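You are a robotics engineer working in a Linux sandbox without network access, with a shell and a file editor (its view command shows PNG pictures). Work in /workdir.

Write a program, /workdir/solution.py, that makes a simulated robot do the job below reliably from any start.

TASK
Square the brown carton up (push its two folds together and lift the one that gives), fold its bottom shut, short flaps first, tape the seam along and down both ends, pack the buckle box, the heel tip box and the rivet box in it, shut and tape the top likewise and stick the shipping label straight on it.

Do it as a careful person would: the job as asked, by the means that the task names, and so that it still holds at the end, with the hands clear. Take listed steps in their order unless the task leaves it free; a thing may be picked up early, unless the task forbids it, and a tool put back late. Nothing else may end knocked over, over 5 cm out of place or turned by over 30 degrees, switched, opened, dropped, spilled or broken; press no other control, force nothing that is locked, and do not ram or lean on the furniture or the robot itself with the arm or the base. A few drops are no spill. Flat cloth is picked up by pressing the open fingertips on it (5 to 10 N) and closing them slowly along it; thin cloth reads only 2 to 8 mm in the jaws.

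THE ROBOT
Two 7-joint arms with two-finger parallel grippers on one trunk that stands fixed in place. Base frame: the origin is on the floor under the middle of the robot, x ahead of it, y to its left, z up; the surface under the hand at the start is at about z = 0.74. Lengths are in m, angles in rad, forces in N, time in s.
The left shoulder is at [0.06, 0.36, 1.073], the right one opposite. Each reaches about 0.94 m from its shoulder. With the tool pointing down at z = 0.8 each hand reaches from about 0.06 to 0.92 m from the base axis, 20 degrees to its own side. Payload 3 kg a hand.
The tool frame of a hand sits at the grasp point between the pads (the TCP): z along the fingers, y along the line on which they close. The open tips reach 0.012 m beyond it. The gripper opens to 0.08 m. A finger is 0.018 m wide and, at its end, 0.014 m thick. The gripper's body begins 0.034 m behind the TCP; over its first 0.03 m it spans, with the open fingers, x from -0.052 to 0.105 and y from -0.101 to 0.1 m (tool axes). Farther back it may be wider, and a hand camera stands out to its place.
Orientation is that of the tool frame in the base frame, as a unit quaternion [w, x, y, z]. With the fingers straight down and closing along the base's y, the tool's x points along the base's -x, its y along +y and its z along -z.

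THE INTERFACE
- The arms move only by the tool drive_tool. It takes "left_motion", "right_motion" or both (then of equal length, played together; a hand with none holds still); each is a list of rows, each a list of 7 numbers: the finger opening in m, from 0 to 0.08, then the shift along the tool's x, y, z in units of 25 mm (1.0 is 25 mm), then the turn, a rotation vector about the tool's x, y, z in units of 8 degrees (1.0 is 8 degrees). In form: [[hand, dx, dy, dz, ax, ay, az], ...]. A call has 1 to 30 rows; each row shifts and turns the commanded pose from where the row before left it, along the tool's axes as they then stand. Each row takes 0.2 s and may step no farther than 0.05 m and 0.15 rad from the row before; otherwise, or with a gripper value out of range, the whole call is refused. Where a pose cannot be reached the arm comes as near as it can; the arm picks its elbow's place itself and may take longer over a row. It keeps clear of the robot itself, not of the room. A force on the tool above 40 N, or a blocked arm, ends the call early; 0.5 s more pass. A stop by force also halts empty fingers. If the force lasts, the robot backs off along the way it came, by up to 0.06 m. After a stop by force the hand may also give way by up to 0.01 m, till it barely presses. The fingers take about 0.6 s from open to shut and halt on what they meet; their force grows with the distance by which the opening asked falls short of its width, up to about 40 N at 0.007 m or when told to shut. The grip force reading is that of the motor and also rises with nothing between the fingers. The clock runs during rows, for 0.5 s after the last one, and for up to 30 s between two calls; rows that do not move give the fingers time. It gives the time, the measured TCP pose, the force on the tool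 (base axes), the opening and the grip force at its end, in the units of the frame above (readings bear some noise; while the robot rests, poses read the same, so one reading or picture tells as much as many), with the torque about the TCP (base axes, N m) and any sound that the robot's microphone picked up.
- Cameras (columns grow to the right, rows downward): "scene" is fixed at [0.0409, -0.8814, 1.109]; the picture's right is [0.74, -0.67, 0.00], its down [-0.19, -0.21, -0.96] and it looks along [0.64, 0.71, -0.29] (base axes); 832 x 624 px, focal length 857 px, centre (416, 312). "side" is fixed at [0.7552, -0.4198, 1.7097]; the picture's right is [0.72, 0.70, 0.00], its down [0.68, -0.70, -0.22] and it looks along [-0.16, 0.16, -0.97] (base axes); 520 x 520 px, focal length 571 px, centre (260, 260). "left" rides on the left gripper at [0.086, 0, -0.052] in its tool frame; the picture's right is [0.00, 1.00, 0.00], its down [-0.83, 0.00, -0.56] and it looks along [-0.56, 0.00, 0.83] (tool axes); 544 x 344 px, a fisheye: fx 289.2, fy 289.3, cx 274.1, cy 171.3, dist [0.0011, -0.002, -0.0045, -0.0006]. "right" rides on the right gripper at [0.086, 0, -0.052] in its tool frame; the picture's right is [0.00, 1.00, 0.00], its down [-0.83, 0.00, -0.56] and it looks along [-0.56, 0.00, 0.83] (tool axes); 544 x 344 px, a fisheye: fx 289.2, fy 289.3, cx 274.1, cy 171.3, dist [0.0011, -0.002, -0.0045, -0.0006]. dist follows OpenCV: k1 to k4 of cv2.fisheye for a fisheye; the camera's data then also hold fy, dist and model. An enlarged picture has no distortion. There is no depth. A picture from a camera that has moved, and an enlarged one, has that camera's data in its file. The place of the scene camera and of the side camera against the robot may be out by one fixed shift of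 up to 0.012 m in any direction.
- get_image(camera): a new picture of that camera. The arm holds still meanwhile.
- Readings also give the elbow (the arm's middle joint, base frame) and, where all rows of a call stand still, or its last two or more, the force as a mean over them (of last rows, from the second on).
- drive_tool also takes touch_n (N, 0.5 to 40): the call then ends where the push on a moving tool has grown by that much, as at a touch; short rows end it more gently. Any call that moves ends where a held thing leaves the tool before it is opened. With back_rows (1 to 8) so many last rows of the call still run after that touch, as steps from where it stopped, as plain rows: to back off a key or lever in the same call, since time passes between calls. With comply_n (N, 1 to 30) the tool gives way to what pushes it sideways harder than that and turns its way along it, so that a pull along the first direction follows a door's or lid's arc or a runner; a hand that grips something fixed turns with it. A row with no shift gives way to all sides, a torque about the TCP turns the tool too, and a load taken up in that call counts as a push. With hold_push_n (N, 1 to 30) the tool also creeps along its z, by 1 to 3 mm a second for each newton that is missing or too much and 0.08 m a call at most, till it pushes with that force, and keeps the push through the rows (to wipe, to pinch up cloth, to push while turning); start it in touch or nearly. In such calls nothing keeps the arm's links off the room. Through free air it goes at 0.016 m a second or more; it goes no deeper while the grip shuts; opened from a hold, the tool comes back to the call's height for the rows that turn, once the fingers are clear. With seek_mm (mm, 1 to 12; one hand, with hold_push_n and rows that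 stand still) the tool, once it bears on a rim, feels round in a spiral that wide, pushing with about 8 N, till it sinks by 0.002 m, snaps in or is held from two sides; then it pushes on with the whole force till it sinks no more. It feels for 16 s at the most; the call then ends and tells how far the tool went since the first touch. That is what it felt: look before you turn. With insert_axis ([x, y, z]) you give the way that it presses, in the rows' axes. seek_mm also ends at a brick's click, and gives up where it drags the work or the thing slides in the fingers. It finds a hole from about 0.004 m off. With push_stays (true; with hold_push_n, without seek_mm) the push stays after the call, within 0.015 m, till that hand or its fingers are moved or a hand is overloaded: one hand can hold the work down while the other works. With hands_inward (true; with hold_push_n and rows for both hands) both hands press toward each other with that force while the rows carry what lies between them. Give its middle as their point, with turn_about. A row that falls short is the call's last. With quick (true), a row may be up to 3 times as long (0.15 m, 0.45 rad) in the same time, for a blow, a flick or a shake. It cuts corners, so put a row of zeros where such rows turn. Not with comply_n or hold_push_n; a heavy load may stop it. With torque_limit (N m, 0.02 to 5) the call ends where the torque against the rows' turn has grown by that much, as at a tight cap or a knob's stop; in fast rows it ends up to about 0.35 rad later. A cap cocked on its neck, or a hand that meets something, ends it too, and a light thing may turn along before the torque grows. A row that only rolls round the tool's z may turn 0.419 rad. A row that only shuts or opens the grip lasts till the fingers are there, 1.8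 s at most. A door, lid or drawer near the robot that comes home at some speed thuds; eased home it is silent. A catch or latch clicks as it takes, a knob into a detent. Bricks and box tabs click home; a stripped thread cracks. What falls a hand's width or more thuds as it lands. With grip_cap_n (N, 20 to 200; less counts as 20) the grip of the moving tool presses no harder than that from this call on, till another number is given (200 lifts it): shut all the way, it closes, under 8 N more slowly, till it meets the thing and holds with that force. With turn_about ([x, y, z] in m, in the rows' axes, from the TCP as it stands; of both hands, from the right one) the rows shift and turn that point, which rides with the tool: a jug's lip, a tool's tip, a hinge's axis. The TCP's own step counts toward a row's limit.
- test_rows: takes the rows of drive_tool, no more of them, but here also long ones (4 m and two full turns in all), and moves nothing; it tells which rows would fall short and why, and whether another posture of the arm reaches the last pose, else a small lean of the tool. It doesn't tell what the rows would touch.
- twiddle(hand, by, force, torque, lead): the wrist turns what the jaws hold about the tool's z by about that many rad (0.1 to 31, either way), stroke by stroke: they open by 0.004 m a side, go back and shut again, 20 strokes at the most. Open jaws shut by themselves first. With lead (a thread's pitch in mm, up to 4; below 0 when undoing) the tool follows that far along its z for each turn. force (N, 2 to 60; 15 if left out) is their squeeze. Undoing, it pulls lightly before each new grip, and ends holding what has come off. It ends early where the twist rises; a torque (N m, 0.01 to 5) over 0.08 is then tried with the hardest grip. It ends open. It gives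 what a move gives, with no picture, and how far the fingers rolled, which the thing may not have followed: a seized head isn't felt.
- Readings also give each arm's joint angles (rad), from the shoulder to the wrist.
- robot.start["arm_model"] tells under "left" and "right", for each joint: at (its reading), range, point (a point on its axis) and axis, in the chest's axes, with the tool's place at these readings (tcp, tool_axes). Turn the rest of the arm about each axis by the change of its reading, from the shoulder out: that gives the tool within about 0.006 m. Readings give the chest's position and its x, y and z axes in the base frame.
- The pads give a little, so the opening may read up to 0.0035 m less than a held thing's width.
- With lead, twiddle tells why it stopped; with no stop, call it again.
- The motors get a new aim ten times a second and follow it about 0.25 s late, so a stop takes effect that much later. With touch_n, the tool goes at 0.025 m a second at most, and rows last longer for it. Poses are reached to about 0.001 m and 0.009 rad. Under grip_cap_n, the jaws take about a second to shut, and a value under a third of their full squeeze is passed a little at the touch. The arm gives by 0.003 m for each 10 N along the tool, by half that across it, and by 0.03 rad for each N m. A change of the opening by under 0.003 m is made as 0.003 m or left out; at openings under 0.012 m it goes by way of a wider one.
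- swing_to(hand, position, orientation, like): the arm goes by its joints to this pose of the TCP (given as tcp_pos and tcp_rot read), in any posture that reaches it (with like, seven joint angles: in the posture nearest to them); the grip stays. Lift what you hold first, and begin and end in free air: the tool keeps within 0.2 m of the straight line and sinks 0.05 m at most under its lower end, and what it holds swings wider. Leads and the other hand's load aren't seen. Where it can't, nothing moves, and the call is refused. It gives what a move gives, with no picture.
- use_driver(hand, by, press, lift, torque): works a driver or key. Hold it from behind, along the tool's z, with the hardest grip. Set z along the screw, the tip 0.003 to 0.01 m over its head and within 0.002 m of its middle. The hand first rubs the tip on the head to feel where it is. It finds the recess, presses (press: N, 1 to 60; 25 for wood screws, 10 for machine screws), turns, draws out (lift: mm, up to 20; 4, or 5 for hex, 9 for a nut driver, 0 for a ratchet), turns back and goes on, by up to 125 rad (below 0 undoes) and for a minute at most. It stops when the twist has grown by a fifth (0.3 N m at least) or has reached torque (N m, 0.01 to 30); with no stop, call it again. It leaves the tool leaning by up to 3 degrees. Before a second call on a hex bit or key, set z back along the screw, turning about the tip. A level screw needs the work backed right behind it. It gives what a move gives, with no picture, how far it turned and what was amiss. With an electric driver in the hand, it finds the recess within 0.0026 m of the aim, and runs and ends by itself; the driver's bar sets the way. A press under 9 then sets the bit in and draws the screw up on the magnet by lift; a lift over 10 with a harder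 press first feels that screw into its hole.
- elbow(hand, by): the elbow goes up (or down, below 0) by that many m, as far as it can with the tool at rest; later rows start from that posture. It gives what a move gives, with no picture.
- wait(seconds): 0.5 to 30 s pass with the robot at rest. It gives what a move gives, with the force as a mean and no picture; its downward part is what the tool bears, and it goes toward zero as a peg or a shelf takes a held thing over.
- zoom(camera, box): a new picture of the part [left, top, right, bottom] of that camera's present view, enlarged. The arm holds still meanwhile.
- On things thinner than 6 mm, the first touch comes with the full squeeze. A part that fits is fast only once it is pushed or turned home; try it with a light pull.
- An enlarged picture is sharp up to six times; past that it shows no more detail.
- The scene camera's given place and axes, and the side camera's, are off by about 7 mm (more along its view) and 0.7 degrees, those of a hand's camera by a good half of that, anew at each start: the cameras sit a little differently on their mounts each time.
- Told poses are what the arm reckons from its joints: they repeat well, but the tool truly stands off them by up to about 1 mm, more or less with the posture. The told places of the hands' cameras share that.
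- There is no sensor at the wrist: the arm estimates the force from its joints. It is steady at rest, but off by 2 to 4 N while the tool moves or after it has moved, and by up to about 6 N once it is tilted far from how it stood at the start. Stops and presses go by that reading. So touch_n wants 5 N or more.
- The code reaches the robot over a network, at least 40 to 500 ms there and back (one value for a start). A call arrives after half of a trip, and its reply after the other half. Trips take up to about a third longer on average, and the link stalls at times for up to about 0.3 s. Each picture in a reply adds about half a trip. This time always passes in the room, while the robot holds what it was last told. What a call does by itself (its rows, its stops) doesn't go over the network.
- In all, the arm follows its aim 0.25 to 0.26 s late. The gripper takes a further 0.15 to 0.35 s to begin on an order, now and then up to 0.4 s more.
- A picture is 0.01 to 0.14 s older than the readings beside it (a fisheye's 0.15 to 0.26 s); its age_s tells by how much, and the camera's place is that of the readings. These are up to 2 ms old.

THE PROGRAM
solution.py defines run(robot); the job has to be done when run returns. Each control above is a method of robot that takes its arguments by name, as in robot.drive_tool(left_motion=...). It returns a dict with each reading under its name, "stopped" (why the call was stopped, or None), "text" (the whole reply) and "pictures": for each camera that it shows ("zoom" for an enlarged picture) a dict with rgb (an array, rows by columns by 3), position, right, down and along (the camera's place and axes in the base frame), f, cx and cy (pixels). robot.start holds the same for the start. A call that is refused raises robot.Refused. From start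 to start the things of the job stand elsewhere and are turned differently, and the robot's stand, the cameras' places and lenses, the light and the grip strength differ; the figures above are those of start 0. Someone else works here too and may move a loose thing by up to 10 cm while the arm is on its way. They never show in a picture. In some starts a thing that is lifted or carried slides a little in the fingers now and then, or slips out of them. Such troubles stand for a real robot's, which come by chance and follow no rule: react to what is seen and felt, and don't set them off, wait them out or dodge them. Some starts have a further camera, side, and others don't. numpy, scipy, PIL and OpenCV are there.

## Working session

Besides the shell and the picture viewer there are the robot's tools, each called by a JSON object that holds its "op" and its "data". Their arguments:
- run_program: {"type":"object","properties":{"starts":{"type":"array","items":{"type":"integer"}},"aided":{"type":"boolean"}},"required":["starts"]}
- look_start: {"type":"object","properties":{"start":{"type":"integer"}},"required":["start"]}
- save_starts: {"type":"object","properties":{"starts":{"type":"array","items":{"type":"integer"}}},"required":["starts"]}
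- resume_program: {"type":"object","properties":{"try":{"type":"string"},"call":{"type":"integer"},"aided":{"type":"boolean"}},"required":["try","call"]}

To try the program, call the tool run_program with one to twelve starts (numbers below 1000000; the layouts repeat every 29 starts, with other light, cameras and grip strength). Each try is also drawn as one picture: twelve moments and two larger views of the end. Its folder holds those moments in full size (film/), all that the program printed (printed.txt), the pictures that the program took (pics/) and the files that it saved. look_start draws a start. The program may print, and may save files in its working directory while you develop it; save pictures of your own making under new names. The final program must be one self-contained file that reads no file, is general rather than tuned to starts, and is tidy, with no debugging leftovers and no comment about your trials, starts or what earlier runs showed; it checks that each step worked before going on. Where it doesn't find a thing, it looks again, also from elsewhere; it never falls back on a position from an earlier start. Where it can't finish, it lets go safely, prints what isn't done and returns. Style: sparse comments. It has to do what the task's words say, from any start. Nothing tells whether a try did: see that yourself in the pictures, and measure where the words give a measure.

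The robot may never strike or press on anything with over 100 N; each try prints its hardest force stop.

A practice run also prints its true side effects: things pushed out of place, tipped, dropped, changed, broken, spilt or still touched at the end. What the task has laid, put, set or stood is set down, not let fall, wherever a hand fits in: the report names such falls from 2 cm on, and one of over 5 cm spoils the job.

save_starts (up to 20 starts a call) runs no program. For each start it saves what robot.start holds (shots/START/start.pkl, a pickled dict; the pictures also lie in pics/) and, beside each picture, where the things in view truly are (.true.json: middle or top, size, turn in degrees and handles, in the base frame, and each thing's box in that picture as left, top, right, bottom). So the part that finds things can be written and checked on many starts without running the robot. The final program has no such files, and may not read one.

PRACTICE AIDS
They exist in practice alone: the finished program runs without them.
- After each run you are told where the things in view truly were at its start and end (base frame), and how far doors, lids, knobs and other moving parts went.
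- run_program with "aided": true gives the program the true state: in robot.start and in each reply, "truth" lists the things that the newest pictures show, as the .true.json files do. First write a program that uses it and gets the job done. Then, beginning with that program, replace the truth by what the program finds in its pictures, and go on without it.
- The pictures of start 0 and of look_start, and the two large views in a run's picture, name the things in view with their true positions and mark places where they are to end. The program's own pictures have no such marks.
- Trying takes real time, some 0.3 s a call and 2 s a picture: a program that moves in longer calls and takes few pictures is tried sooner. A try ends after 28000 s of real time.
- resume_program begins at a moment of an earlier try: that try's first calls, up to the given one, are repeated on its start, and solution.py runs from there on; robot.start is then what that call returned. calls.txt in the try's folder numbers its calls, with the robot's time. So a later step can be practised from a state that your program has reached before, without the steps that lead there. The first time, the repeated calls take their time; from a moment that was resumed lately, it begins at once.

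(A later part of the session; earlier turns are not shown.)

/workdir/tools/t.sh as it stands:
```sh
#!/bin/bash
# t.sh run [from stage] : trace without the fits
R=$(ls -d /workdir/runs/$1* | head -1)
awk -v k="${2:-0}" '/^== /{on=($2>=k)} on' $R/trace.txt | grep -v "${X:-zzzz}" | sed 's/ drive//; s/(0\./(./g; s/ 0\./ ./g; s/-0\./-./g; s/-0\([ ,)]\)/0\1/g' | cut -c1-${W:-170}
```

{"op": "run_program", "data": {"starts": [16,21,24,0,1,2,3,5], "aided": true}}

```text
start 16: the program ran to its end; ended at 746 s after 371 calls; force stops 0; side effects: none; picture: runs/060_start16/film.png
truly, at the start (base frame, m): brown carton middle [0.596, -0.113, 0.742], turned -79.0 degrees; buckle box middle [0.584, 0.247, 0.766], turned -39.0 degrees; brown carton inside top [0.555, -0.121, 0.818], turned -79.0 degrees; heel tip box middle [0.529, 0.178, 0.767], turned -39.0 degrees; rivet box middle [0.476, 0.113, 0.764], turned -39.0 degrees; shipping label middle [0.697, 0.163, 0.815], turned -91.0 degrees; brown carton back wall middle [0.624, -0.26, 0.751], turned to 178.0 degrees (shut 90.0, open 0.0); brown carton back bottom flap middle [0.54, -0.276, 0.751], turned to 0.0 degrees (shut 90.0, open 0.0); order board middle [0.523, 0.187, 0.744], turned -129.0 degrees; brown carton right bottom flap middle [0.549, -0.305, 0.744], turned to -0.0 degrees (shut 90.0, open 0.0); brown carton back top flap middle [0.709, -0.243, 0.751], turned to 0.0 degrees (shut 90.0, open 0.0); brown carton front bottom flap middle [0.511, -0.129, 0.742], turned to 0.0 degrees (shut 90.0, open 0.0); brown carton left wall middle [0.59, -0.083, 0.748], turned to 2.0 degrees (shut 90.0, open 0.0); brown carton left bottom flap middle [0.509, -0.099, 0.748], turned to 0.0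 degrees (shut 90.0, open 0.0); brown carton right top flap middle [0.711, -0.274, 0.744], turned to -0.0 degrees (shut 90.0, open 0.0); brown carton front top flap middle [0.681, -0.096, 0.742], turned to 0.0 degrees (shut 90.0, open 0.0)
truly, at the end (base frame, m): brown carton middle [0.573, -0.25, 0.79], turned -178.0 degrees; buckle box middle [0.57, -0.175, 0.761], turned -88.0 degrees; brown carton inside top [0.571, -0.173, 0.748], turned -178.0 degrees; heel tip box middle [0.626, -0.172, 0.766], turned -88.0 degrees; rivet box middle [0.514, -0.175, 0.763], turned -87.0 degrees; shipping label middle [0.571, -0.136, 0.84], turned -88.0 degrees; brown carton back top flap middle [0.569, -0.135, 0.838], turned to 90.3 degrees (shut 90.0, open 0.0); red tape gun middle [0.549, -0.456, 0.769], turned -4.0 degrees; brown carton right top flap middle [0.502, -0.175, 0.834], turned to 90.0 degrees (shut 90.0, open 0.0); brown carton back wall middle [0.568, -0.097, 0.79], turned to 90.3 degrees (shut 90.0, open 0.0); brown carton front top flap middle [0.572, -0.212, 0.838], turned to 90.1 degrees (shut 90.0, open 0.0); brown carton left top flap middle [0.639, -0.171, 0.834], turned to 90.0 degrees (shut 90.0, open 0.0); brown carton right wall middle [0.464, -0.176, 0.79], turned to 89.7 degrees (shut 90.0, open 0.0); brown carton back bottom flap middle [0.569, -0.135, 0.742], turned to 90.0 degrees (shut 90.0, open 0.0); brown carton left wall middle [0.677, -0.17, 0.79], turned to 89.7 degrees (shut 90.0, open 0.0); brown carton left bottom flap middle [0.639, -0.171, 0.745], turned to 89.7 degrees (shut 90.0, open 0.0)
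truly, parts that move: brown carton back wall turns from 90 (shut) to 0 (open) degrees: 178 at the start, 45.8 to 178 on the way, 90.3 at the end; brown carton back bottom flap turns from 90 (shut) to 0 (open) degrees: 0 at the start, -2.1 to 90.3 on the way, 90 at the end; brown carton right bottom flap turns from 90 (shut) to 0 (open) degrees: -0 at the start, -0 to 110.8 on the way, 89.7 at the end; brown carton back top flap turns from 90 (shut) to 0 (open) degrees: 0 at the start, 0 to 90.3 on the way, 90.3 at the end; brown carton front bottom flap turns from 90 (shut) to 0 (open) degrees: 0 at the start, -0.7 to 90.2 on the way, 90 at the end; brown carton left wall turns from 90 (shut) to 0 (open) degrees: 2 at the start, 2 to 134.2 on the way, 89.7 at the end; brown carton left bottom flap turns from 90 (shut) to 0 (open) degrees: 0 at the start, 0 to 108 on the way, 89.7 at the end; brown carton right top flap turns from 90 (shut) to 0 (open) degrees: -0 at the start, -2.2 to 112.9 on the way, 90 at the end

start 21: the program ran to its end; ended at 129 s after 72 calls; force stops 1, the hardest at 40 N; side effects: none; picture: runs/060_start21/film.png
truly, at the start (base frame, m): brown carton middle [0.63, -0.336, 0.742], turned -71.0 degrees; buckle box middle [0.618, 0.05, 0.766], turned -8.0 degrees; brown carton inside top [0.59, -0.35, 0.818], turned -71.0 degrees; heel tip box middle [0.606, -0.037, 0.767], turned -8.0 degrees; rivet box middle [0.595, -0.121, 0.764], turned -8.0 degrees; shipping label middle [0.78, -0.049, 0.815], turned -105.0 degrees; order board middle [0.597, -0.033, 0.744], turned -98.0 degrees; brown carton left bottom flap middle [0.542, -0.334, 0.748], turned to 0.0 degrees (shut 90.0, open 0.0); brown carton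 front bottom flap middle [0.548, -0.364, 0.742], turned to 0.0 degrees (shut 90.0, open 0.0); brown carton back bottom flap middle [0.596, -0.506, 0.751], turned to 0.0 degrees (shut 90.0, open 0.0); brown carton right bottom flap middle [0.609, -0.533, 0.744], turned to -0.0 degrees (shut 90.0, open 0.0); brown carton left wall middle [0.62, -0.308, 0.748], turned to 2.0 degrees (shut 90.0, open 0.0); brown carton back wall middle [0.678, -0.478, 0.751], turned to 178.0 degrees (shut 90.0, open 0.0); label feeder middle [0.816, -0.06, 0.777], turned -105.0 degrees; brown carton right wall middle [0.687, -0.507, 0.744], turned to 2.0 degrees (shut 90.0, open 0.0); brown carton left top flap middle [0.698, -0.281, 0.748], turned to 0.0 degrees (shut 90.0, open 0.0)
truly, at the end (base frame, m): brown carton middle [0.6, -0.43, 0.742], turned -88.0 degrees; buckle box middle [0.618, 0.05, 0.766], turned -8.0 degrees; brown carton inside top [0.558, -0.431, 0.818], turned -88.0 degrees; heel tip box middle [0.606, -0.037, 0.767], turned -8.0 degrees; rivet box middle [0.595, -0.121, 0.764], turned -8.0 degrees; shipping label middle [0.78, -0.049, 0.815], turned -105.0 degrees; brown carton back bottom flap middle [0.518, -0.568, 0.812], turned to 0.0 degrees (shut 90.0, open 0.0); brown carton back wall middle [0.605, -0.564, 0.812], turned to 153.9 degrees (shut 90.0, open 0.0); brown carton right bottom flap middle [0.524, -0.606, 0.775], turned to -0.0 degrees (shut 90.0, open 0.0); brown carton right wall middle [0.606, -0.603, 0.775], turned to 26.1 degrees (shut 90.0, open 0.0); brown carton left bottom flap middle [0.516, -0.394, 0.778], turned to 0.0 degrees (shut 90.0, open 0.0); brown carton back top flap middle [0.691, -0.561, 0.812], turned to 0.0 degrees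 (shut 90.0, open 0.0); brown carton left wall middle [0.598, -0.391, 0.778], turned to 26.1 degrees (shut 90.0, open 0.0); brown carton right top flap middle [0.689, -0.6, 0.775], turned to -0.0 degrees (shut 90.0, open 0.0); red tape gun middle [0.644, -0.735, 0.769], turned -6.0 degrees; brown carton front bottom flap middle [0.513, -0.433, 0.742], turned to 1.1 degrees (shut 90.0, open 0.0)
truly, parts that move: brown carton left bottom flap turns from 90 (shut) to 0 (open) degrees: 0 at the start, 0 to 0 on the way, 0 at the end; brown carton front bottom flap turns from 90 (shut) to 0 (open) degrees: 0 at the start, 0 to 1.1 on the way, 1.1 at the end; brown carton back bottom flap turns from 90 (shut) to 0 (open) degrees: 0 at the start, 0 to 0 on the way, 0 at the end; brown carton right bottom flap turns from 90 (shut) to 0 (open) degrees: -0 at the start, -0 to -0 on the way, -0 at the end; brown carton left wall turns from 90 (shut) to 0 (open) degrees: 2 at the start, 2 to 82.1 on the way, 26.1 at the end; brown carton back wall turns from 90 (shut) to 0 (open) degrees: 178 at the start, 97.9 to 178 on the way, 153.9 at the end; brown carton right wall turns from 90 (shut) to 0 (open) degrees: 2 at the start, 2 to 82.1 on the way, 26.1 at the end; brown carton left top flap turns from 90 (shut) to 0 (open) degrees: 0 at the start, 0 to 0 on the way, 0 at the end
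Trying again: an arm was blocked
Trying again: an arm fell short
Trying again: an arm fell short
Trying again: an arm fell short
Trying again: an arm fell short
FAILED 1 square_up: Trouble('the carton would not open') at square_up:1030

start 24: the program ran to its end; ended at 176 s after 86 calls; force stops 1, the hardest at 40 N; side effects: none; picture: runs/060_start24/film.png
truly, at the start (base frame, m): brown carton middle [0.644, -0.294, 0.742], turned -56.0 degrees; buckle box middle [0.589, 0.022, 0.766], turned 169.0 degrees; brown carton inside top [0.61, -0.318, 0.818], turned -56.0 degrees; heel tip box middle [0.607, 0.109, 0.767], turned 169.0 degrees; rivet box middle [0.623, 0.191, 0.764], turned 169.0 degrees; shipping label middle [0.777, -0.017, 0.815], turned -112.0 degrees; brown carton left bottom flap middle [0.559, -0.316, 0.748], turned to 0.0 degrees (shut 90.0, open 0.0); brown carton front bottom flap middle [0.573, -0.343, 0.742], turned to 0.0 degrees (shut 90.0, open 0.0); brown carton left wall middle [0.627, -0.27, 0.748], turned to 2.0 degrees (shut 90.0, open 0.0); brown carton back bottom flap middle [0.658, -0.467, 0.751], turned to 0.0 degrees (shut 90.0, open 0.0); brown carton left top flap middle [0.695, -0.223, 0.748], turned to 0.0 degrees (shut 90.0, open 0.0); brown carton front top flap middle [0.716, -0.246, 0.742], turned to 0.0 degrees (shut 90.0, open 0.0); order board middle [0.616, 0.104, 0.744], turned 79.0 degrees; brown carton right bottom flap middle [0.678, -0.49, 0.744], turned to -0.0 degrees (shut 90.0, open 0.0); brown carton back wall middle [0.729, -0.418, 0.751], turned to 178.0 degrees (shut 90.0, open 0.0); brown carton right wall middle [0.746, -0.443, 0.744], turned to 2.0 degrees (shut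 90.0, open 0.0)
truly, at the end (base frame, m): brown carton middle [0.569, -0.439, 0.742], turned -87.0 degrees; buckle box middle [0.589, 0.022, 0.766], turned 169.0 degrees; brown carton inside top [0.526, -0.441, 0.819], turned -87.0 degrees; heel tip box middle [0.607, 0.109, 0.767], turned 169.0 degrees; rivet box middle [0.623, 0.191, 0.764], turned 169.0 degrees; shipping label middle [0.777, -0.017, 0.815], turned -112.0 degrees; brown carton left bottom flap middle [0.484, -0.398, 0.789], turned to 0.0 degrees (shut 90.0, open 0.0); brown carton left wall middle [0.566, -0.394, 0.789], turned to 35.7 degrees (shut 90.0, open 0.0); brown carton left top flap middle [0.649, -0.39, 0.789], turned to 0.0 degrees (shut 90.0, open 0.0); brown carton front bottom flap middle [0.482, -0.443, 0.742], turned to 0.5 degrees (shut 90.0, open 0.0); brown carton back wall middle [0.574, -0.56, 0.833], turned to 144.3 degrees (shut 90.0, open 0.0); brown carton back bottom flap middle [0.488, -0.564, 0.833], turned to 0.1 degrees (shut 90.0, open 0.0); brown carton front top flap middle [0.655, -0.435, 0.742], turned to 0.3 degrees (shut 90.0, open 0.0); brown carton back top flap middle [0.66, -0.556, 0.833], turned to 0.1 degrees (shut 90.0, open 0.0); brown carton right bottom flap middle [0.494, -0.609, 0.786], turned to -0.1 degrees (shut 90.0, open 0.0); brown carton right wall middle [0.577, -0.606, 0.786], turned to 35.7 degrees (shut 90.0, open 0.0)
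truly, parts that move: brown carton left bottom flap turns from 90 (shut) to 0 (open) degrees: 0 at the start, 0 to 0 on the way, 0 at the end; brown carton front bottom flap turns from 90 (shut) to 0 (open) degrees: 0 at the start, 0 to 0.5 on the way, 0.5 at the end; brown carton left wall turns from 90 (shut) to 0 (open) degrees: 2 at the start, 2 to 77.7 on the way, 35.7 at the end; brown carton back bottom flap turns from 90 (shut) to 0 (open) degrees: 0 at the start, 0 to 0.1 on the way, 0.1 at the end; brown carton left top flap turns from 90 (shut) to 0 (open) degrees: 0 at the start, 0 to 0 on the way, 0 at the end; brown carton front top flap turns from 90 (shut) to 0 (open) degrees: 0 at the start, 0 to 0.4 on the way, 0.3 at the end; brown carton right bottom flap turns from 90 (shut) to 0 (open) degrees: -0 at the start, -0.1 to -0 on the way, -0.1 at the end; brown carton back wall turns from 90 (shut) to 0 (open) degrees: 178 at the start, 102.3 to 178 on the way, 144.3 at the end
Trying again: an arm was blocked
Trying again: the carton is not where it was seen
Trying again: the carton is not where it was seen
Trying again: an arm fell short
Trying again: an arm fell short
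FAILED 1 square_up: Short('an arm fell short') at square_up:1028 release_folds:1011 let_go:873 rise:735 move:174 play:195

start 0: the program ran to its end; ended at 1005 s after 446 calls; force stops 0; side effects: none; picture: runs/060_start0/film.png
truly, at the start (base frame, m): brown carton middle [0.55, -0.288, 0.742], turned -98.0 degrees; buckle box middle [0.436, 0.031, 0.766], turned 101.0 degrees; brown carton inside top [0.509, -0.282, 0.818], turned -98.0 degrees; heel tip box middle [0.522, 0.048, 0.767], turned 101.0 degrees; rivet box middle [0.604, 0.064, 0.764], turned 101.0 degrees; shipping label middle [0.722, -0.034, 0.815], turned -91.0 degrees; brown carton front bottom flap middle [0.465, -0.275, 0.742], turned to 0.0 degrees (shut 90.0, open 0.0); brown carton left bottom flap middle [0.473, -0.246, 0.748], turned to 0.0 degrees (shut 90.0, open 0.0); brown carton back bottom flap middle [0.444, -0.424, 0.751], turned to 0.0 degrees (shut 90.0, open 0.0); brown carton right bottom flap middle [0.443, -0.454, 0.744], turned to -0.0 degrees (shut 90.0, open 0.0); brown carton left wall middle [0.555, -0.258, 0.748], turned to 2.0 degrees (shut 90.0, open 0.0); brown carton back wall middle [0.529, -0.436, 0.751], turned to 178.0 degrees (shut 90.0, open 0.0); brown carton right wall middle [0.525, -0.466, 0.744], turned to 2.0 degrees (shut 90.0, open 0.0); order board middle [0.521, 0.038, 0.744], turned 11.0 degrees; brown carton left top flap middle [0.636, -0.269, 0.748], turned to 0.0 degrees (shut 90.0, open 0.0); brown carton front top flap middle [0.636, -0.3, 0.742], turned to 0.0 degrees (shut 90.0, open 0.0)
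truly, at the end (base frame, m): brown carton middle [0.573, -0.274, 0.79], turned -178.0 degrees; buckle box middle [0.569, -0.193, 0.761], turned -88.0 degrees; brown carton inside top [0.571, -0.197, 0.748], turned -178.0 degrees; heel tip box middle [0.624, -0.193, 0.766], turned -88.0 degrees; rivet box middle [0.512, -0.199, 0.763], turned -88.0 degrees; shipping label middle [0.571, -0.158, 0.84], turned -87.0 degrees; brown carton back top flap middle [0.569, -0.158, 0.838], turned to 90.3 degrees (shut 90.0, open 0.0); brown carton right top flap middle [0.502, -0.199, 0.834], turned to 90.0 degrees (shut 90.0, open 0.0); red tape gun middle [0.576, -0.684, 0.769], turned -4.0 degrees; brown carton back wall middle [0.567, -0.12, 0.79], turned to 90.4 degrees (shut 90.0, open 0.0); brown carton front top flap middle [0.572, -0.235, 0.838], turned to 90.2 degrees (shut 90.0, open 0.0); brown carton left top flap middle [0.639, -0.195, 0.834], turned to 90.0 degrees (shut 90.0, open 0.0); brown carton right wall middle [0.464, -0.2, 0.79], turned to 89.6 degrees (shut 90.0, open 0.0); order board middle [0.521, 0.038, 0.744], turned 11.0 degrees; brown carton back bottom flap middle [0.569, -0.158, 0.742], turned to 90.0 degrees (shut 90.0, open 0.0); brown carton left wall middle [0.677, -0.193, 0.79], turned to 89.6 degrees (shut 90.0, open 0.0)
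truly, parts that move: brown carton front bottom flap turns from 90 (shut) to 0 (open) degrees: 0 at the start, -0.6 to 90.3 on the way, 90 at the end; brown carton left bottom flap turns from 90 (shut) to 0 (open) degrees: 0 at the start, 0 to 108.2 on the way, 89.7 at the end; brown carton back bottom flap turns from 90 (shut) to 0 (open) degrees: 0 at the start, -2 to 90.3 on the way, 90 at the end; brown carton right bottom flap turns from 90 (shut) to 0 (open) degrees: -0 at the start, -0 to 112 on the way, 89.7 at the end; brown carton left wall turns from 90 (shut) to 0 (open) degrees: 2 at the start, 2 to 134.5 on the way, 89.6 at the end; brown carton back wall turns from 90 (shut) to 0 (open) degrees: 178 at the start, 45.5 to 178 on the way, 90.4 at the end; brown carton right wall turns from 90 (shut) to 0 (open) degrees: 2 at the start, 2 to 134.5 on the way, 89.6 at the end; brown carton left top flap turns from 90 (shut) to 0 (open) degrees: 0 at the start, -3.1 to 110.7 on the way, 90 at the end

start 1: the program ran to its end; ended at 35 s after 27 calls; force stops 1, the hardest at 40 N; side effects: ct carton back is still touched; picture: runs/060_start1/film.png
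truly, at the start (base frame, m): brown carton middle [0.535, -0.223, 0.742], turned -100.0 degrees; buckle box middle [0.441, -0.003, 0.766], turned 143.0 degrees; brown carton inside top [0.493, -0.216, 0.818], turned -100.0 degrees; heel tip box middle [0.494, 0.066, 0.767], turned 143.0 degrees; rivet box middle [0.545, 0.133, 0.764], turned 143.0 degrees; shipping label middle [0.678, 0.031, 0.815], turned -88.0 degrees; order board middle [0.5, 0.058, 0.744], turned 53.0 degrees; label feeder middle [0.716, 0.032, 0.777], turned -88.0 degrees; brown carton back wall middle [0.509, -0.371, 0.751], turned to 178.0 degrees (shut 90.0, open 0.0); brown carton left wall middle [0.54, -0.193, 0.748], turned to 2.0 degrees (shut 90.0, open 0.0); brown carton back top flap middle [0.594, -0.386, 0.751], turned to 0.0 degrees (shut 90.0, open 0.0); brown carton left top flap middle [0.621, -0.208, 0.748], turned to 0.0 degrees (shut 90.0, open 0.0); brown carton front top flap middle [0.62, -0.238, 0.742], turned to 0.0 degrees (shut 90.0, open 0.0); brown carton back bottom flap middle [0.424, -0.356, 0.751], turned to 0.0 degrees (shut 90.0, open 0.0); brown carton left bottom flap middle [0.459, -0.179, 0.748], turned to 0.0 degrees (shut 90.0, open 0.0); brown carton front bottom flap middle [0.45, -0.208, 0.742], turned to 0.0 degrees (shut 90.0, open 0.0)
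truly, at the end (base frame, m): brown carton middle [0.535, -0.223, 0.742], turned -100.0 degrees; buckle box middle [0.441, -0.003, 0.766], turned 143.0 degrees; brown carton inside top [0.493, -0.216, 0.818], turned -100.0 degrees; heel tip box middle [0.494, 0.066, 0.767], turned 143.0 degrees; rivet box middle [0.545, 0.133, 0.764], turned 143.0 degrees; shipping label middle [0.678, 0.031, 0.815], turned -88.0 degrees; brown carton back wall middle [0.509, -0.371, 0.751], turned to 178.0 degrees (shut 90.0, open 0.0); brown carton left wall middle [0.54, -0.193, 0.748], turned to 2.0 degrees (shut 90.0, open 0.0); brown carton back bottom flap middle [0.424, -0.356, 0.751], turned to 0.0 degrees (shut 90.0, open 0.0); brown carton front bottom flap middle [0.45, -0.208, 0.742], turned to 0.0 degrees (shut 90.0, open 0.0); brown carton back top flap middle [0.594, -0.386, 0.751], turned to 0.0 degrees (shut 90.0, open 0.0); brown carton front top flap middle [0.62, -0.238, 0.742], turned to 0.0 degrees (shut 90.0, open 0.0); brown carton left bottom flap middle [0.459, -0.179, 0.748], turned to 0.0 degrees (shut 90.0, open 0.0); brown carton left top flap middle [0.621, -0.208, 0.748], turned to 0.0 degrees (shut 90.0, open 0.0); red tape gun middle [0.528, -0.619, 0.769], turned -2.0 degrees; order board middle [0.5, 0.058, 0.744], turned 53.0 degrees
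truly, parts that move: brown carton back wall turns from 90 (shut) to 0 (open) degrees: 178 at the start, 178 to 178 on the way, 178 at the end; brown carton left wall turns from 90 (shut) to 0 (open) degrees: 2 at the start, 2 to 2 on the way, 2 at the end; brown carton back top flap turns from 90 (shut) to 0 (open) degrees: 0 at the start, 0 to 0 on the way, 0 at the end; brown carton left top flap turns from 90 (shut) to 0 (open) degrees: 0 at the start, 0 to 0 on the way, 0 at the end; brown carton front top flap turns from 90 (shut) to 0 (open) degrees: 0 at the start, 0 to 0 on the way, 0 at the end; brown carton back bottom flap turns from 90 (shut) to 0 (open) degrees: 0 at the start, 0 to 0 on the way, 0 at the end; brown carton left bottom flap turns from 90 (shut) to 0 (open) degrees: 0 at the start, 0 to 0 on the way, 0 at the end; brown carton front bottom flap turns from 90 (shut) to 0 (open) degrees: 0 at the start, 0 to 0 on the way, 0 at the end
FAILED 1 square_up: Trouble('an arm was blocked') at square_up:1020 lay_flat_ready:942 drag_flat:925 one:206 move:174 play:193

start 2: the program ran to its end; ended at 824 s after 409 calls; force stops 0; side effects: none; picture: runs/060_start2/film.png
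truly, at the start (base frame, m): brown carton middle [0.618, -0.352, 0.742], turned -131.0 degrees; buckle box middle [0.56, -0.074, 0.766], turned -154.0 degrees; brown carton inside top [0.587, -0.325, 0.818], turned -131.0 degrees; heel tip box middle [0.521, 0.005, 0.767], turned -154.0 degrees; rivet box middle [0.484, 0.08, 0.764], turned -154.0 degrees; shipping label middle [0.731, -0.064, 0.815], turned -76.0 degrees; order board middle [0.531, 0.006, 0.744], turned 116.0 degrees; brown carton back bottom flap middle [0.455, -0.409, 0.751], turned to 0.0 degrees (shut 90.0, open 0.0); brown carton right bottom flap middle [0.439, -0.435, 0.744], turned to -0.0 degrees (shut 90.0, open 0.0); brown carton back wall middle [0.521, -0.466, 0.751], turned to 178.0 degrees (shut 90.0, open 0.0); brown carton front bottom flap middle [0.553, -0.296, 0.742], turned to 0.0 degrees (shut 90.0, open 0.0); brown carton back top flap middle [0.586, -0.522, 0.751], turned to 0.0 degrees (shut 90.0, open 0.0); brown carton left bottom flap middle [0.576, -0.275, 0.748], turned to 0.0 degrees (shut 90.0, open 0.0); label feeder middle [0.768, -0.055, 0.777], turned -76.0 degrees; brown carton left wall middle [0.638, -0.329, 0.748], turned to 2.0 degrees (shut 90.0, open 0.0); brown carton front top flap middle [0.684, -0.408, 0.742], turned to 0.0 degrees (shut 90.0, open 0.0)
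truly, at the end (base frame, m): brown carton middle [0.561, -0.318, 0.79], turned -179.0 degrees; buckle box middle [0.556, -0.241, 0.761], turned 91.0 degrees; brown carton inside top [0.559, -0.241, 0.748], turned -179.0 degrees; heel tip box middle [0.613, -0.24, 0.766], turned 91.0 degrees; rivet box middle [0.5, -0.242, 0.763], turned 91.0 degrees; shipping label middle [0.552, -0.204, 0.84], turned -88.0 degrees; brown carton back top flap middle [0.557, -0.203, 0.838], turned to 90.3 degrees (shut 90.0, open 0.0); red tape gun middle [0.581, -0.701, 0.769], turned 7.0 degrees; brown carton right top flap middle [0.49, -0.243, 0.834], turned to 90.0 degrees (shut 90.0, open 0.0); brown carton back wall middle [0.556, -0.164, 0.79], turned to 90.5 degrees (shut 90.0, open 0.0); brown carton front top flap middle [0.56, -0.28, 0.838], turned to 90.3 degrees (shut 90.0, open 0.0); brown carton left top flap middle [0.627, -0.24, 0.834], turned to 90.0 degrees (shut 90.0, open 0.0); brown carton right wall middle [0.451, -0.244, 0.79], turned to 89.5 degrees (shut 90.0, open 0.0); brown carton back bottom flap middle [0.557, -0.203, 0.742], turned to 90.0 degrees (shut 90.0, open 0.0); brown carton left wall middle [0.665, -0.239, 0.79], turned to 89.5 degrees (shut 90.0, open 0.0); order board middle [0.532, 0.006, 0.744], turned 116.0 degrees
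truly, parts that move: brown carton back bottom flap turns from 90 (shut) to 0 (open) degrees: 0 at the start, -2 to 90.3 on the way, 90 at the end; brown carton right bottom flap turns from 90 (shut) to 0 (open) degrees: -0 at the start, -0 to 107.2 on the way, 89.7 at the end; brown carton back wall turns from 90 (shut) to 0 (open) degrees: 178 at the start, 45.4 to 178 on the way, 90.5 at the end; brown carton front bottom flap turns from 90 (shut) to 0 (open) degrees: 0 at the start, -0.7 to 90.3 on the way, 90 at the end; brown carton back top flap turns from 90 (shut) to 0 (open) degrees: 0 at the start, 0 to 90.3 on the way, 90.3 at the end; brown carton left bottom flap turns from 90 (shut) to 0 (open) degrees: 0 at the start, 0 to 115.3 on the way, 89.7 at the end; brown carton left wall turns from 90 (shut) to 0 (open) degrees: 2 at the start, 2 to 134.6 on the way, 89.5 at the end; brown carton front top flap turns from 90 (shut) to 0 (open) degrees: 0 at the start, -0.4 to 90.3 on the way, 90.3 at the end
Trying again: a held thing slipped out

start 3: the program ran to its end; ended at 747 s after 354 calls; force stops 0; side effects: none; picture: runs/060_start3/film.png
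truly, at the start (base frame, m): brown carton middle [0.605, -0.227, 0.742], turned -106.0 degrees; buckle box middle [0.603, 0.116, 0.766], turned -35.0 degrees; brown carton inside top [0.565, -0.216, 0.818], turned -106.0 degrees; heel tip box middle [0.552, 0.044, 0.767], turned -35.0 degrees; rivet box middle [0.504, -0.025, 0.764], turned -35.0 degrees; shipping label middle [0.728, -0.001, 0.815], turned -101.0 degrees; brown carton back bottom flap middle [0.482, -0.348, 0.751], turned to 0.0 degrees (shut 90.0, open 0.0); brown carton right bottom flap middle [0.477, -0.378, 0.744], turned to -0.0 degrees (shut 90.0, open 0.0); brown carton back wall middle [0.565, -0.371, 0.751], turned to 178.0 degrees (shut 90.0, open 0.0); brown carton front bottom flap middle [0.522, -0.204, 0.742], turned to 0.0 degrees (shut 90.0, open 0.0); brown carton left bottom flap middle [0.534, -0.176, 0.748], turned to 0.0 degrees (shut 90.0, open 0.0); brown carton left wall middle [0.613, -0.198, 0.748], turned to 2.0 degrees (shut 90.0, open 0.0); brown carton back top flap middle [0.648, -0.395, 0.751], turned to 0.0 degrees (shut 90.0, open 0.0); brown carton front top flap middle [0.688, -0.25, 0.742], turned to 0.0 degrees (shut 90.0, open 0.0); brown carton left top flap middle [0.693, -0.22, 0.748], turned to 0.0 degrees (shut 90.0, open 0.0); order board middle [0.546, 0.052, 0.744], turned -125.0 degrees
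truly, at the end (base frame, m): brown carton middle [0.603, -0.284, 0.79], turned -90.0 degrees; buckle box middle [0.603, 0.116, 0.766], turned -35.0 degrees; brown carton inside top [0.526, -0.284, 0.748], turned -90.0 degrees; heel tip box middle [0.552, 0.044, 0.767], turned -35.0 degrees; rivet box middle [0.504, -0.025, 0.764], turned -35.0 degrees; shipping label middle [0.728, -0.001, 0.815], turned -101.0 degrees; brown carton front top flap middle [0.602, -0.284, 0.876], turned to 0.8 degrees (shut 90.0, open 0.0); brown carton back top flap middle [0.45, -0.284, 0.876], turned to 0.9 degrees (shut 90.0, open 0.0); brown carton left top flap middle [0.526, -0.178, 0.872], turned to 0.2 degrees (shut 90.0, open 0.0); brown carton right top flap middle [0.525, -0.391, 0.872], turned to 0.0 degrees (shut 90.0, open 0.0); brown carton back wall middle [0.449, -0.284, 0.79], turned to 90.4 degrees (shut 90.0, open 0.0); brown carton left wall middle [0.526, -0.178, 0.79], turned to 89.6 degrees (shut 90.0, open 0.0); brown carton right wall middle [0.525, -0.391, 0.79], turned to 89.6 degrees (shut 90.0, open 0.0); brown carton front bottom flap middle [0.565, -0.284, 0.742], turned to 90.2 degrees (shut 90.0, open 0.0); brown carton left bottom flap middle [0.526, -0.216, 0.746], turned to 89.9 degrees (shut 90.0, open 0.0); brown carton right bottom flap middle [0.525, -0.353, 0.746], turned to 89.9 degrees (shut 90.0, open 0.0)
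truly, parts that move: brown carton back bottom flap turns from 90 (shut) to 0 (open) degrees: 0 at the start, -2 to 90.3 on the way, 90.2 at the end; brown carton right bottom flap turns from 90 (shut) to 0 (open) degrees: -0 at the start, -0 to 110.3 on the way, 89.9 at the end; brown carton back wall turns from 90 (shut) to 0 (open) degrees: 178 at the start, 45.1 to 178 on the way, 90.4 at the end; brown carton front bottom flap turns from 90 (shut) to 0 (open) degrees: 0 at the start, -0.7 to 90.3 on the way, 90.2 at the end; brown carton left bottom flap turns from 90 (shut) to 0 (open) degrees: 0 at the start, 0 to 110.9 on the way, 89.9 at the end; brown carton left wall turns from 90 (shut) to 0 (open) degrees: 2 at the start, 2 to 134.9 on the way, 89.6 at the end; brown carton back top flap turns from 90 (shut) to 0 (open) degrees: 0 at the start, 0 to 1.1 on the way, 0.9 at the end; brown carton front top flap turns from 90 (shut) to 0 (open) degrees: 0 at the start, 0 to 1.6 on the way, 0.8 at the end
Trying again: the buckle box was not found
Trying again: the buckle box was not found
Trying again: the buckle box was not found
Trying again: the buckle box was not found
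FAILED 6 pack: Trouble('the buckle box could not be packed') at pack:1412

start 5: the program ran to its end; ended at 598 s after 255 calls; force stops 0; side effects: none; picture: runs/060_start5/film.png
truly, at the start (base frame, m): brown carton middle [0.56, -0.158, 0.742], turned -97.0 degrees; buckle box middle [0.579, 0.123, 0.766], turned -172.0 degrees; brown carton inside top [0.518, -0.153, 0.818], turned -97.0 degrees; heel tip box middle [0.567, 0.21, 0.767], turned -172.0 degrees; rivet box middle [0.556, 0.294, 0.764], turned -172.0 degrees; shipping label middle [0.728, 0.115, 0.815], turned -101.0 degrees; brown carton back top flap middle [0.627, -0.317, 0.751], turned to 0.0 degrees (shut 90.0, open 0.0); brown carton back wall middle [0.542, -0.306, 0.751], turned to 178.0 degrees (shut 90.0, open 0.0); brown carton front top flap middle [0.646, -0.168, 0.742], turned to 0.0 degrees (shut 90.0, open 0.0); brown carton left top flap middle [0.646, -0.138, 0.748], turned to 0.0 degrees (shut 90.0, open 0.0); brown carton left wall middle [0.564, -0.128, 0.748], turned to 2.0 degrees (shut 90.0, open 0.0); brown carton back bottom flap middle [0.456, -0.296, 0.751], turned to 0.0 degrees (shut 90.0, open 0.0); order board middle [0.577, 0.209, 0.744], turned 98.0 degrees; brown carton front bottom flap middle [0.474, -0.147, 0.742], turned to 0.0 degrees (shut 90.0, open 0.0); brown carton left bottom flap middle [0.482, -0.118, 0.748], turned to 0.0 degrees (shut 90.0, open 0.0); label feeder middle [0.765, 0.108, 0.777], turned -101.0 degrees
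truly, at the end (base frame, m): brown carton middle [0.577, -0.254, 0.864], turned 2.0 degrees; buckle box middle [0.579, 0.123, 0.766], turned -172.0 degrees; brown carton inside top [0.574, -0.177, 0.906], turned 2.0 degrees; heel tip box middle [0.567, 0.21, 0.767], turned -172.0 degrees; rivet box middle [0.556, 0.294, 0.764], turned -172.0 degrees; shipping label middle [0.728, 0.115, 0.815], turned -101.0 degrees; brown carton left bottom flap middle [0.506, -0.18, 0.908], turned to 89.9 degrees (shut 90.0, open 0.0); brown carton right bottom flap middle [0.643, -0.175, 0.908], turned to 89.9 degrees (shut 90.0, open 0.0); brown carton back bottom flap middle [0.574, -0.139, 0.912], turned to 90.2 degrees (shut 90.0, open 0.0); brown carton left wall middle [0.468, -0.181, 0.864], turned to 89.7 degrees (shut 90.0, open 0.0); brown carton front bottom flap middle [0.576, -0.216, 0.912], turned to 90.2 degrees (shut 90.0, open 0.0); brown carton right wall middle [0.682, -0.173, 0.864], turned to 89.7 degrees (shut 90.0, open 0.0); brown carton back wall middle [0.572, -0.1, 0.864], turned to 90.3 degrees (shut 90.0, open 0.0); carton leaflet middle [0.946, -0.263, 0.873], turned -96.0 degrees; brown carton left top flap middle [0.468, -0.181, 0.782], turned to 0.0 degrees (shut 90.0, open 0.0); brown carton right top flap middle [0.682, -0.173, 0.782], turned to 0.0 degrees (shut 90.0, open 0.0)
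truly, parts that move: brown carton back top flap turns from 90 (shut) to 0 (open) degrees: 0 at the start, 0 to 1.8 on the way, 1.7 at the end; brown carton back wall turns from 90 (shut) to 0 (open) degrees: 178 at the start, 45.5 to 178 on the way, 90.3 at the end; brown carton front top flap turns from 90 (shut) to 0 (open) degrees: 0 at the start, 0 to 1.7 on the way, 0.7 at the end; brown carton left top flap turns from 90 (shut) to 0 (open) degrees: 0 at the start, 0 to 0 on the way, 0 at the end; brown carton left wall turns from 90 (shut) to 0 (open) degrees: 2 at the start, 2 to 134.5 on the way, 89.7 at the end; brown carton back bottom flap turns from 90 (shut) to 0 (open) degrees: 0 at the start, -1.9 to 90.3 on the way, 90.2 at the end; brown carton front bottom flap turns from 90 (shut) to 0 (open) degrees: 0 at the start, -0.5 to 90.3 on the way, 90.2 at the end; brown carton left bottom flap turns from 90 (shut) to 0 (open) degrees: 0 at the start, 0 to 109.1 on the way, 89.9 at the end
FAILED 4 tape_shut: Trouble('the tape would not stick') at tape_shut:1346
```

```bash
cd /workdir; for r in 060_start21 060_start24; do X='rise:\|fit ' W=200 tools/t.sh $r 1 | sed 's/ B:[-0-9,]* T:[-0-9,]*//' | grep -A4 'open_tube' | head -7; grep open_tube runs/$r/joints.txt | head -3; done; X='rise:\|fit ' W=200 tools/t.sh 060_start1 1 | sed 's/ B:[-0-9,]* T:[-0-9,]*//' | tail -5; tail -3 runs/060_start1/joints.txt
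```

```text
26 43s open_tube:970 L(.589 -.203 .754) F(0 -1 0) w40.0 R(.598 -.600 .756) F(0 0 1) w40.0 C(.592 -.324 .742) y-89 t0 w2
27 49s open_tube:978 L(.592 -.219 .753) F(1 16 1) w40.3 R(.598 -.589 .807) F(0 -12 2) w40.0 C(.594 -.334 .742) y-89 t0 w21
28 57s open_tube:984 L(.593 -.306 .755) F(1 2 0) w39.7 R(.597 -.568 .901) F(0 -1 1) w40.0 C(.596 -.426 .746) y-89 t2 w82 STOP row 26 (left hand):  40 N ; the commanded pose is now t
PRINT Trying again: an arm was blocked
29 60s release_folds:1009 L(.593 -.304 .757) F(1 -1 0) w40.0 R(.599 -.627 .911) F(-1 0 0) w40.0 C(.600 -.430 .742) y-88 t0 w26
30 61s release_folds:1010 R(.601 -.657 1.011) F(-1 0 0) w40.0 C(.600 -.430 .742) y-88 t0 w26
31 62s let_go:870 L(.593 -.304 .757) F(1 -1 0) w60.0 R(.600 -.657 1.011) F(0 0 0) w60.0 C(.600 -.430 .742) y-88 t0 w26
26 open_tube:970 (0.61 1.16 0.31 1.11 -0.30 0.85 -0.62) (-0.16 0.73 -0.30 1.90 0.66 0.77 0.61)
27 open_tube:978 (0.64 1.24 0.31 0.97 -0.29 0.92 -0.63) (-0.12 0.61 -0.34 1.96 0.60 0.81 0.67)
28 open_tube:984 (0.76 1.38 0.22 0.80 0.31 0.59 -1.03) (-0.05 0.40 -0.40 2.01 0.48 0.94 0.80)
27 49s open_tube:970 L(.561 -.074 .754) F(0 0 1) w39.9 R(.575 -.473 .756) F(0 0 1) w39.9 C(.564 -.197 .742) y-88 t0 w2
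28 55s open_tube:978 L(.563 -.090 .753) F(0 18 4) w39.9 R(.574 -.461 .806) F(0 -14 2) w39.9 C(.566 -.205 .742) y-88 t0 w21
29 60s open_tube:984 L(.564 -.150 .755) F(0 3 1) w39.9 R(.575 -.446 .890) F(-1 -1 1) w39.9 C(.567 -.268 .744) y-88 t1 w67 STOP row 22 (left hand):  40 N ; the commanded pose is now 
PRINT Trying again: an arm was blocked
30 63s release_folds:1009 L(.564 -.146 .757) F(0 2 2) w39.9 R(.576 -.506 .900) F(-1 1 0) w39.9 C(.567 -.268 .742) y-88 t0 w19
31 65s release_folds:1010 R(.577 -.535 1.000) F(-1 0 0) w39.9 C(.567 -.268 .742) y-88 t0 w19
32 66s let_go:870 L(.564 -.146 .757) F(0 1 2) w59.8 R(.577 -.535 1.000) F(-1 0 1) w59.8 C(.567 -.268 .742) y-88 t0 w19
27 open_tube:970 (0.48 0.82 0.23 1.76 -0.20 0.52 -0.73) (0.17 0.62 -0.40 2.14 0.87 0.66 0.61)
28 open_tube:978 (0.51 0.85 0.22 1.70 -0.20 0.56 -0.71) (0.26 0.50 -0.48 2.20 0.78 0.70 0.70)
29 open_tube:984 (0.43 0.95 0.38 1.64 -0.12 0.38 -0.81) (0.35 0.29 -0.57 2.25 0.58 0.81 0.89)
23 29s find_tube:883 L(.439 -.179 1.048) F(1 -1 0) w80.0 R(.439 -.412 1.047) F(-1 -2 0) w80.0 C(.535 -.223 .742) y-100 t0 w2
26 32s drag_flat:924 L(.469 .081 1.081) F(2 0 0) w80.0 R(.522 -.296 .950) F(-1 -2 0) w80.0 C(.535 -.223 .742) y-100 t0 w2
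27 34s drag_flat:925 R(.521 -.296 .765) F(0 -1 1) w80.0 C(.535 -.223 .742) y-100 t0 w2 STOP row 8 (right hand):  40 N ; the commanded pose is now the measured one
PRINT FAILED 1 square_up: Trouble('an arm was blocked') at square_up:1020 lay_flat_ready:942 drag_flat:925 one:206 move:174 play:193
== end after call 27
23 find_tube:883 (0.62 0.37 0.39 1.67 -0.16 1.12 0.09) (0.03 -0.49 -0.16 2.62 -0.07 1.00 -1.04)
26 drag_flat:924 (0.36 -0.17 0.23 2.23 0.05 1.07 -0.23) (0.01 -0.06 0.12 2.48 0.01 0.72 0.21)
27 drag_flat:925 (0.36 -0.16 0.23 2.23 0.05 1.07 -0.23) (0.06 0.43 0.06 2.47 -0.11 0.24 0.31)
```

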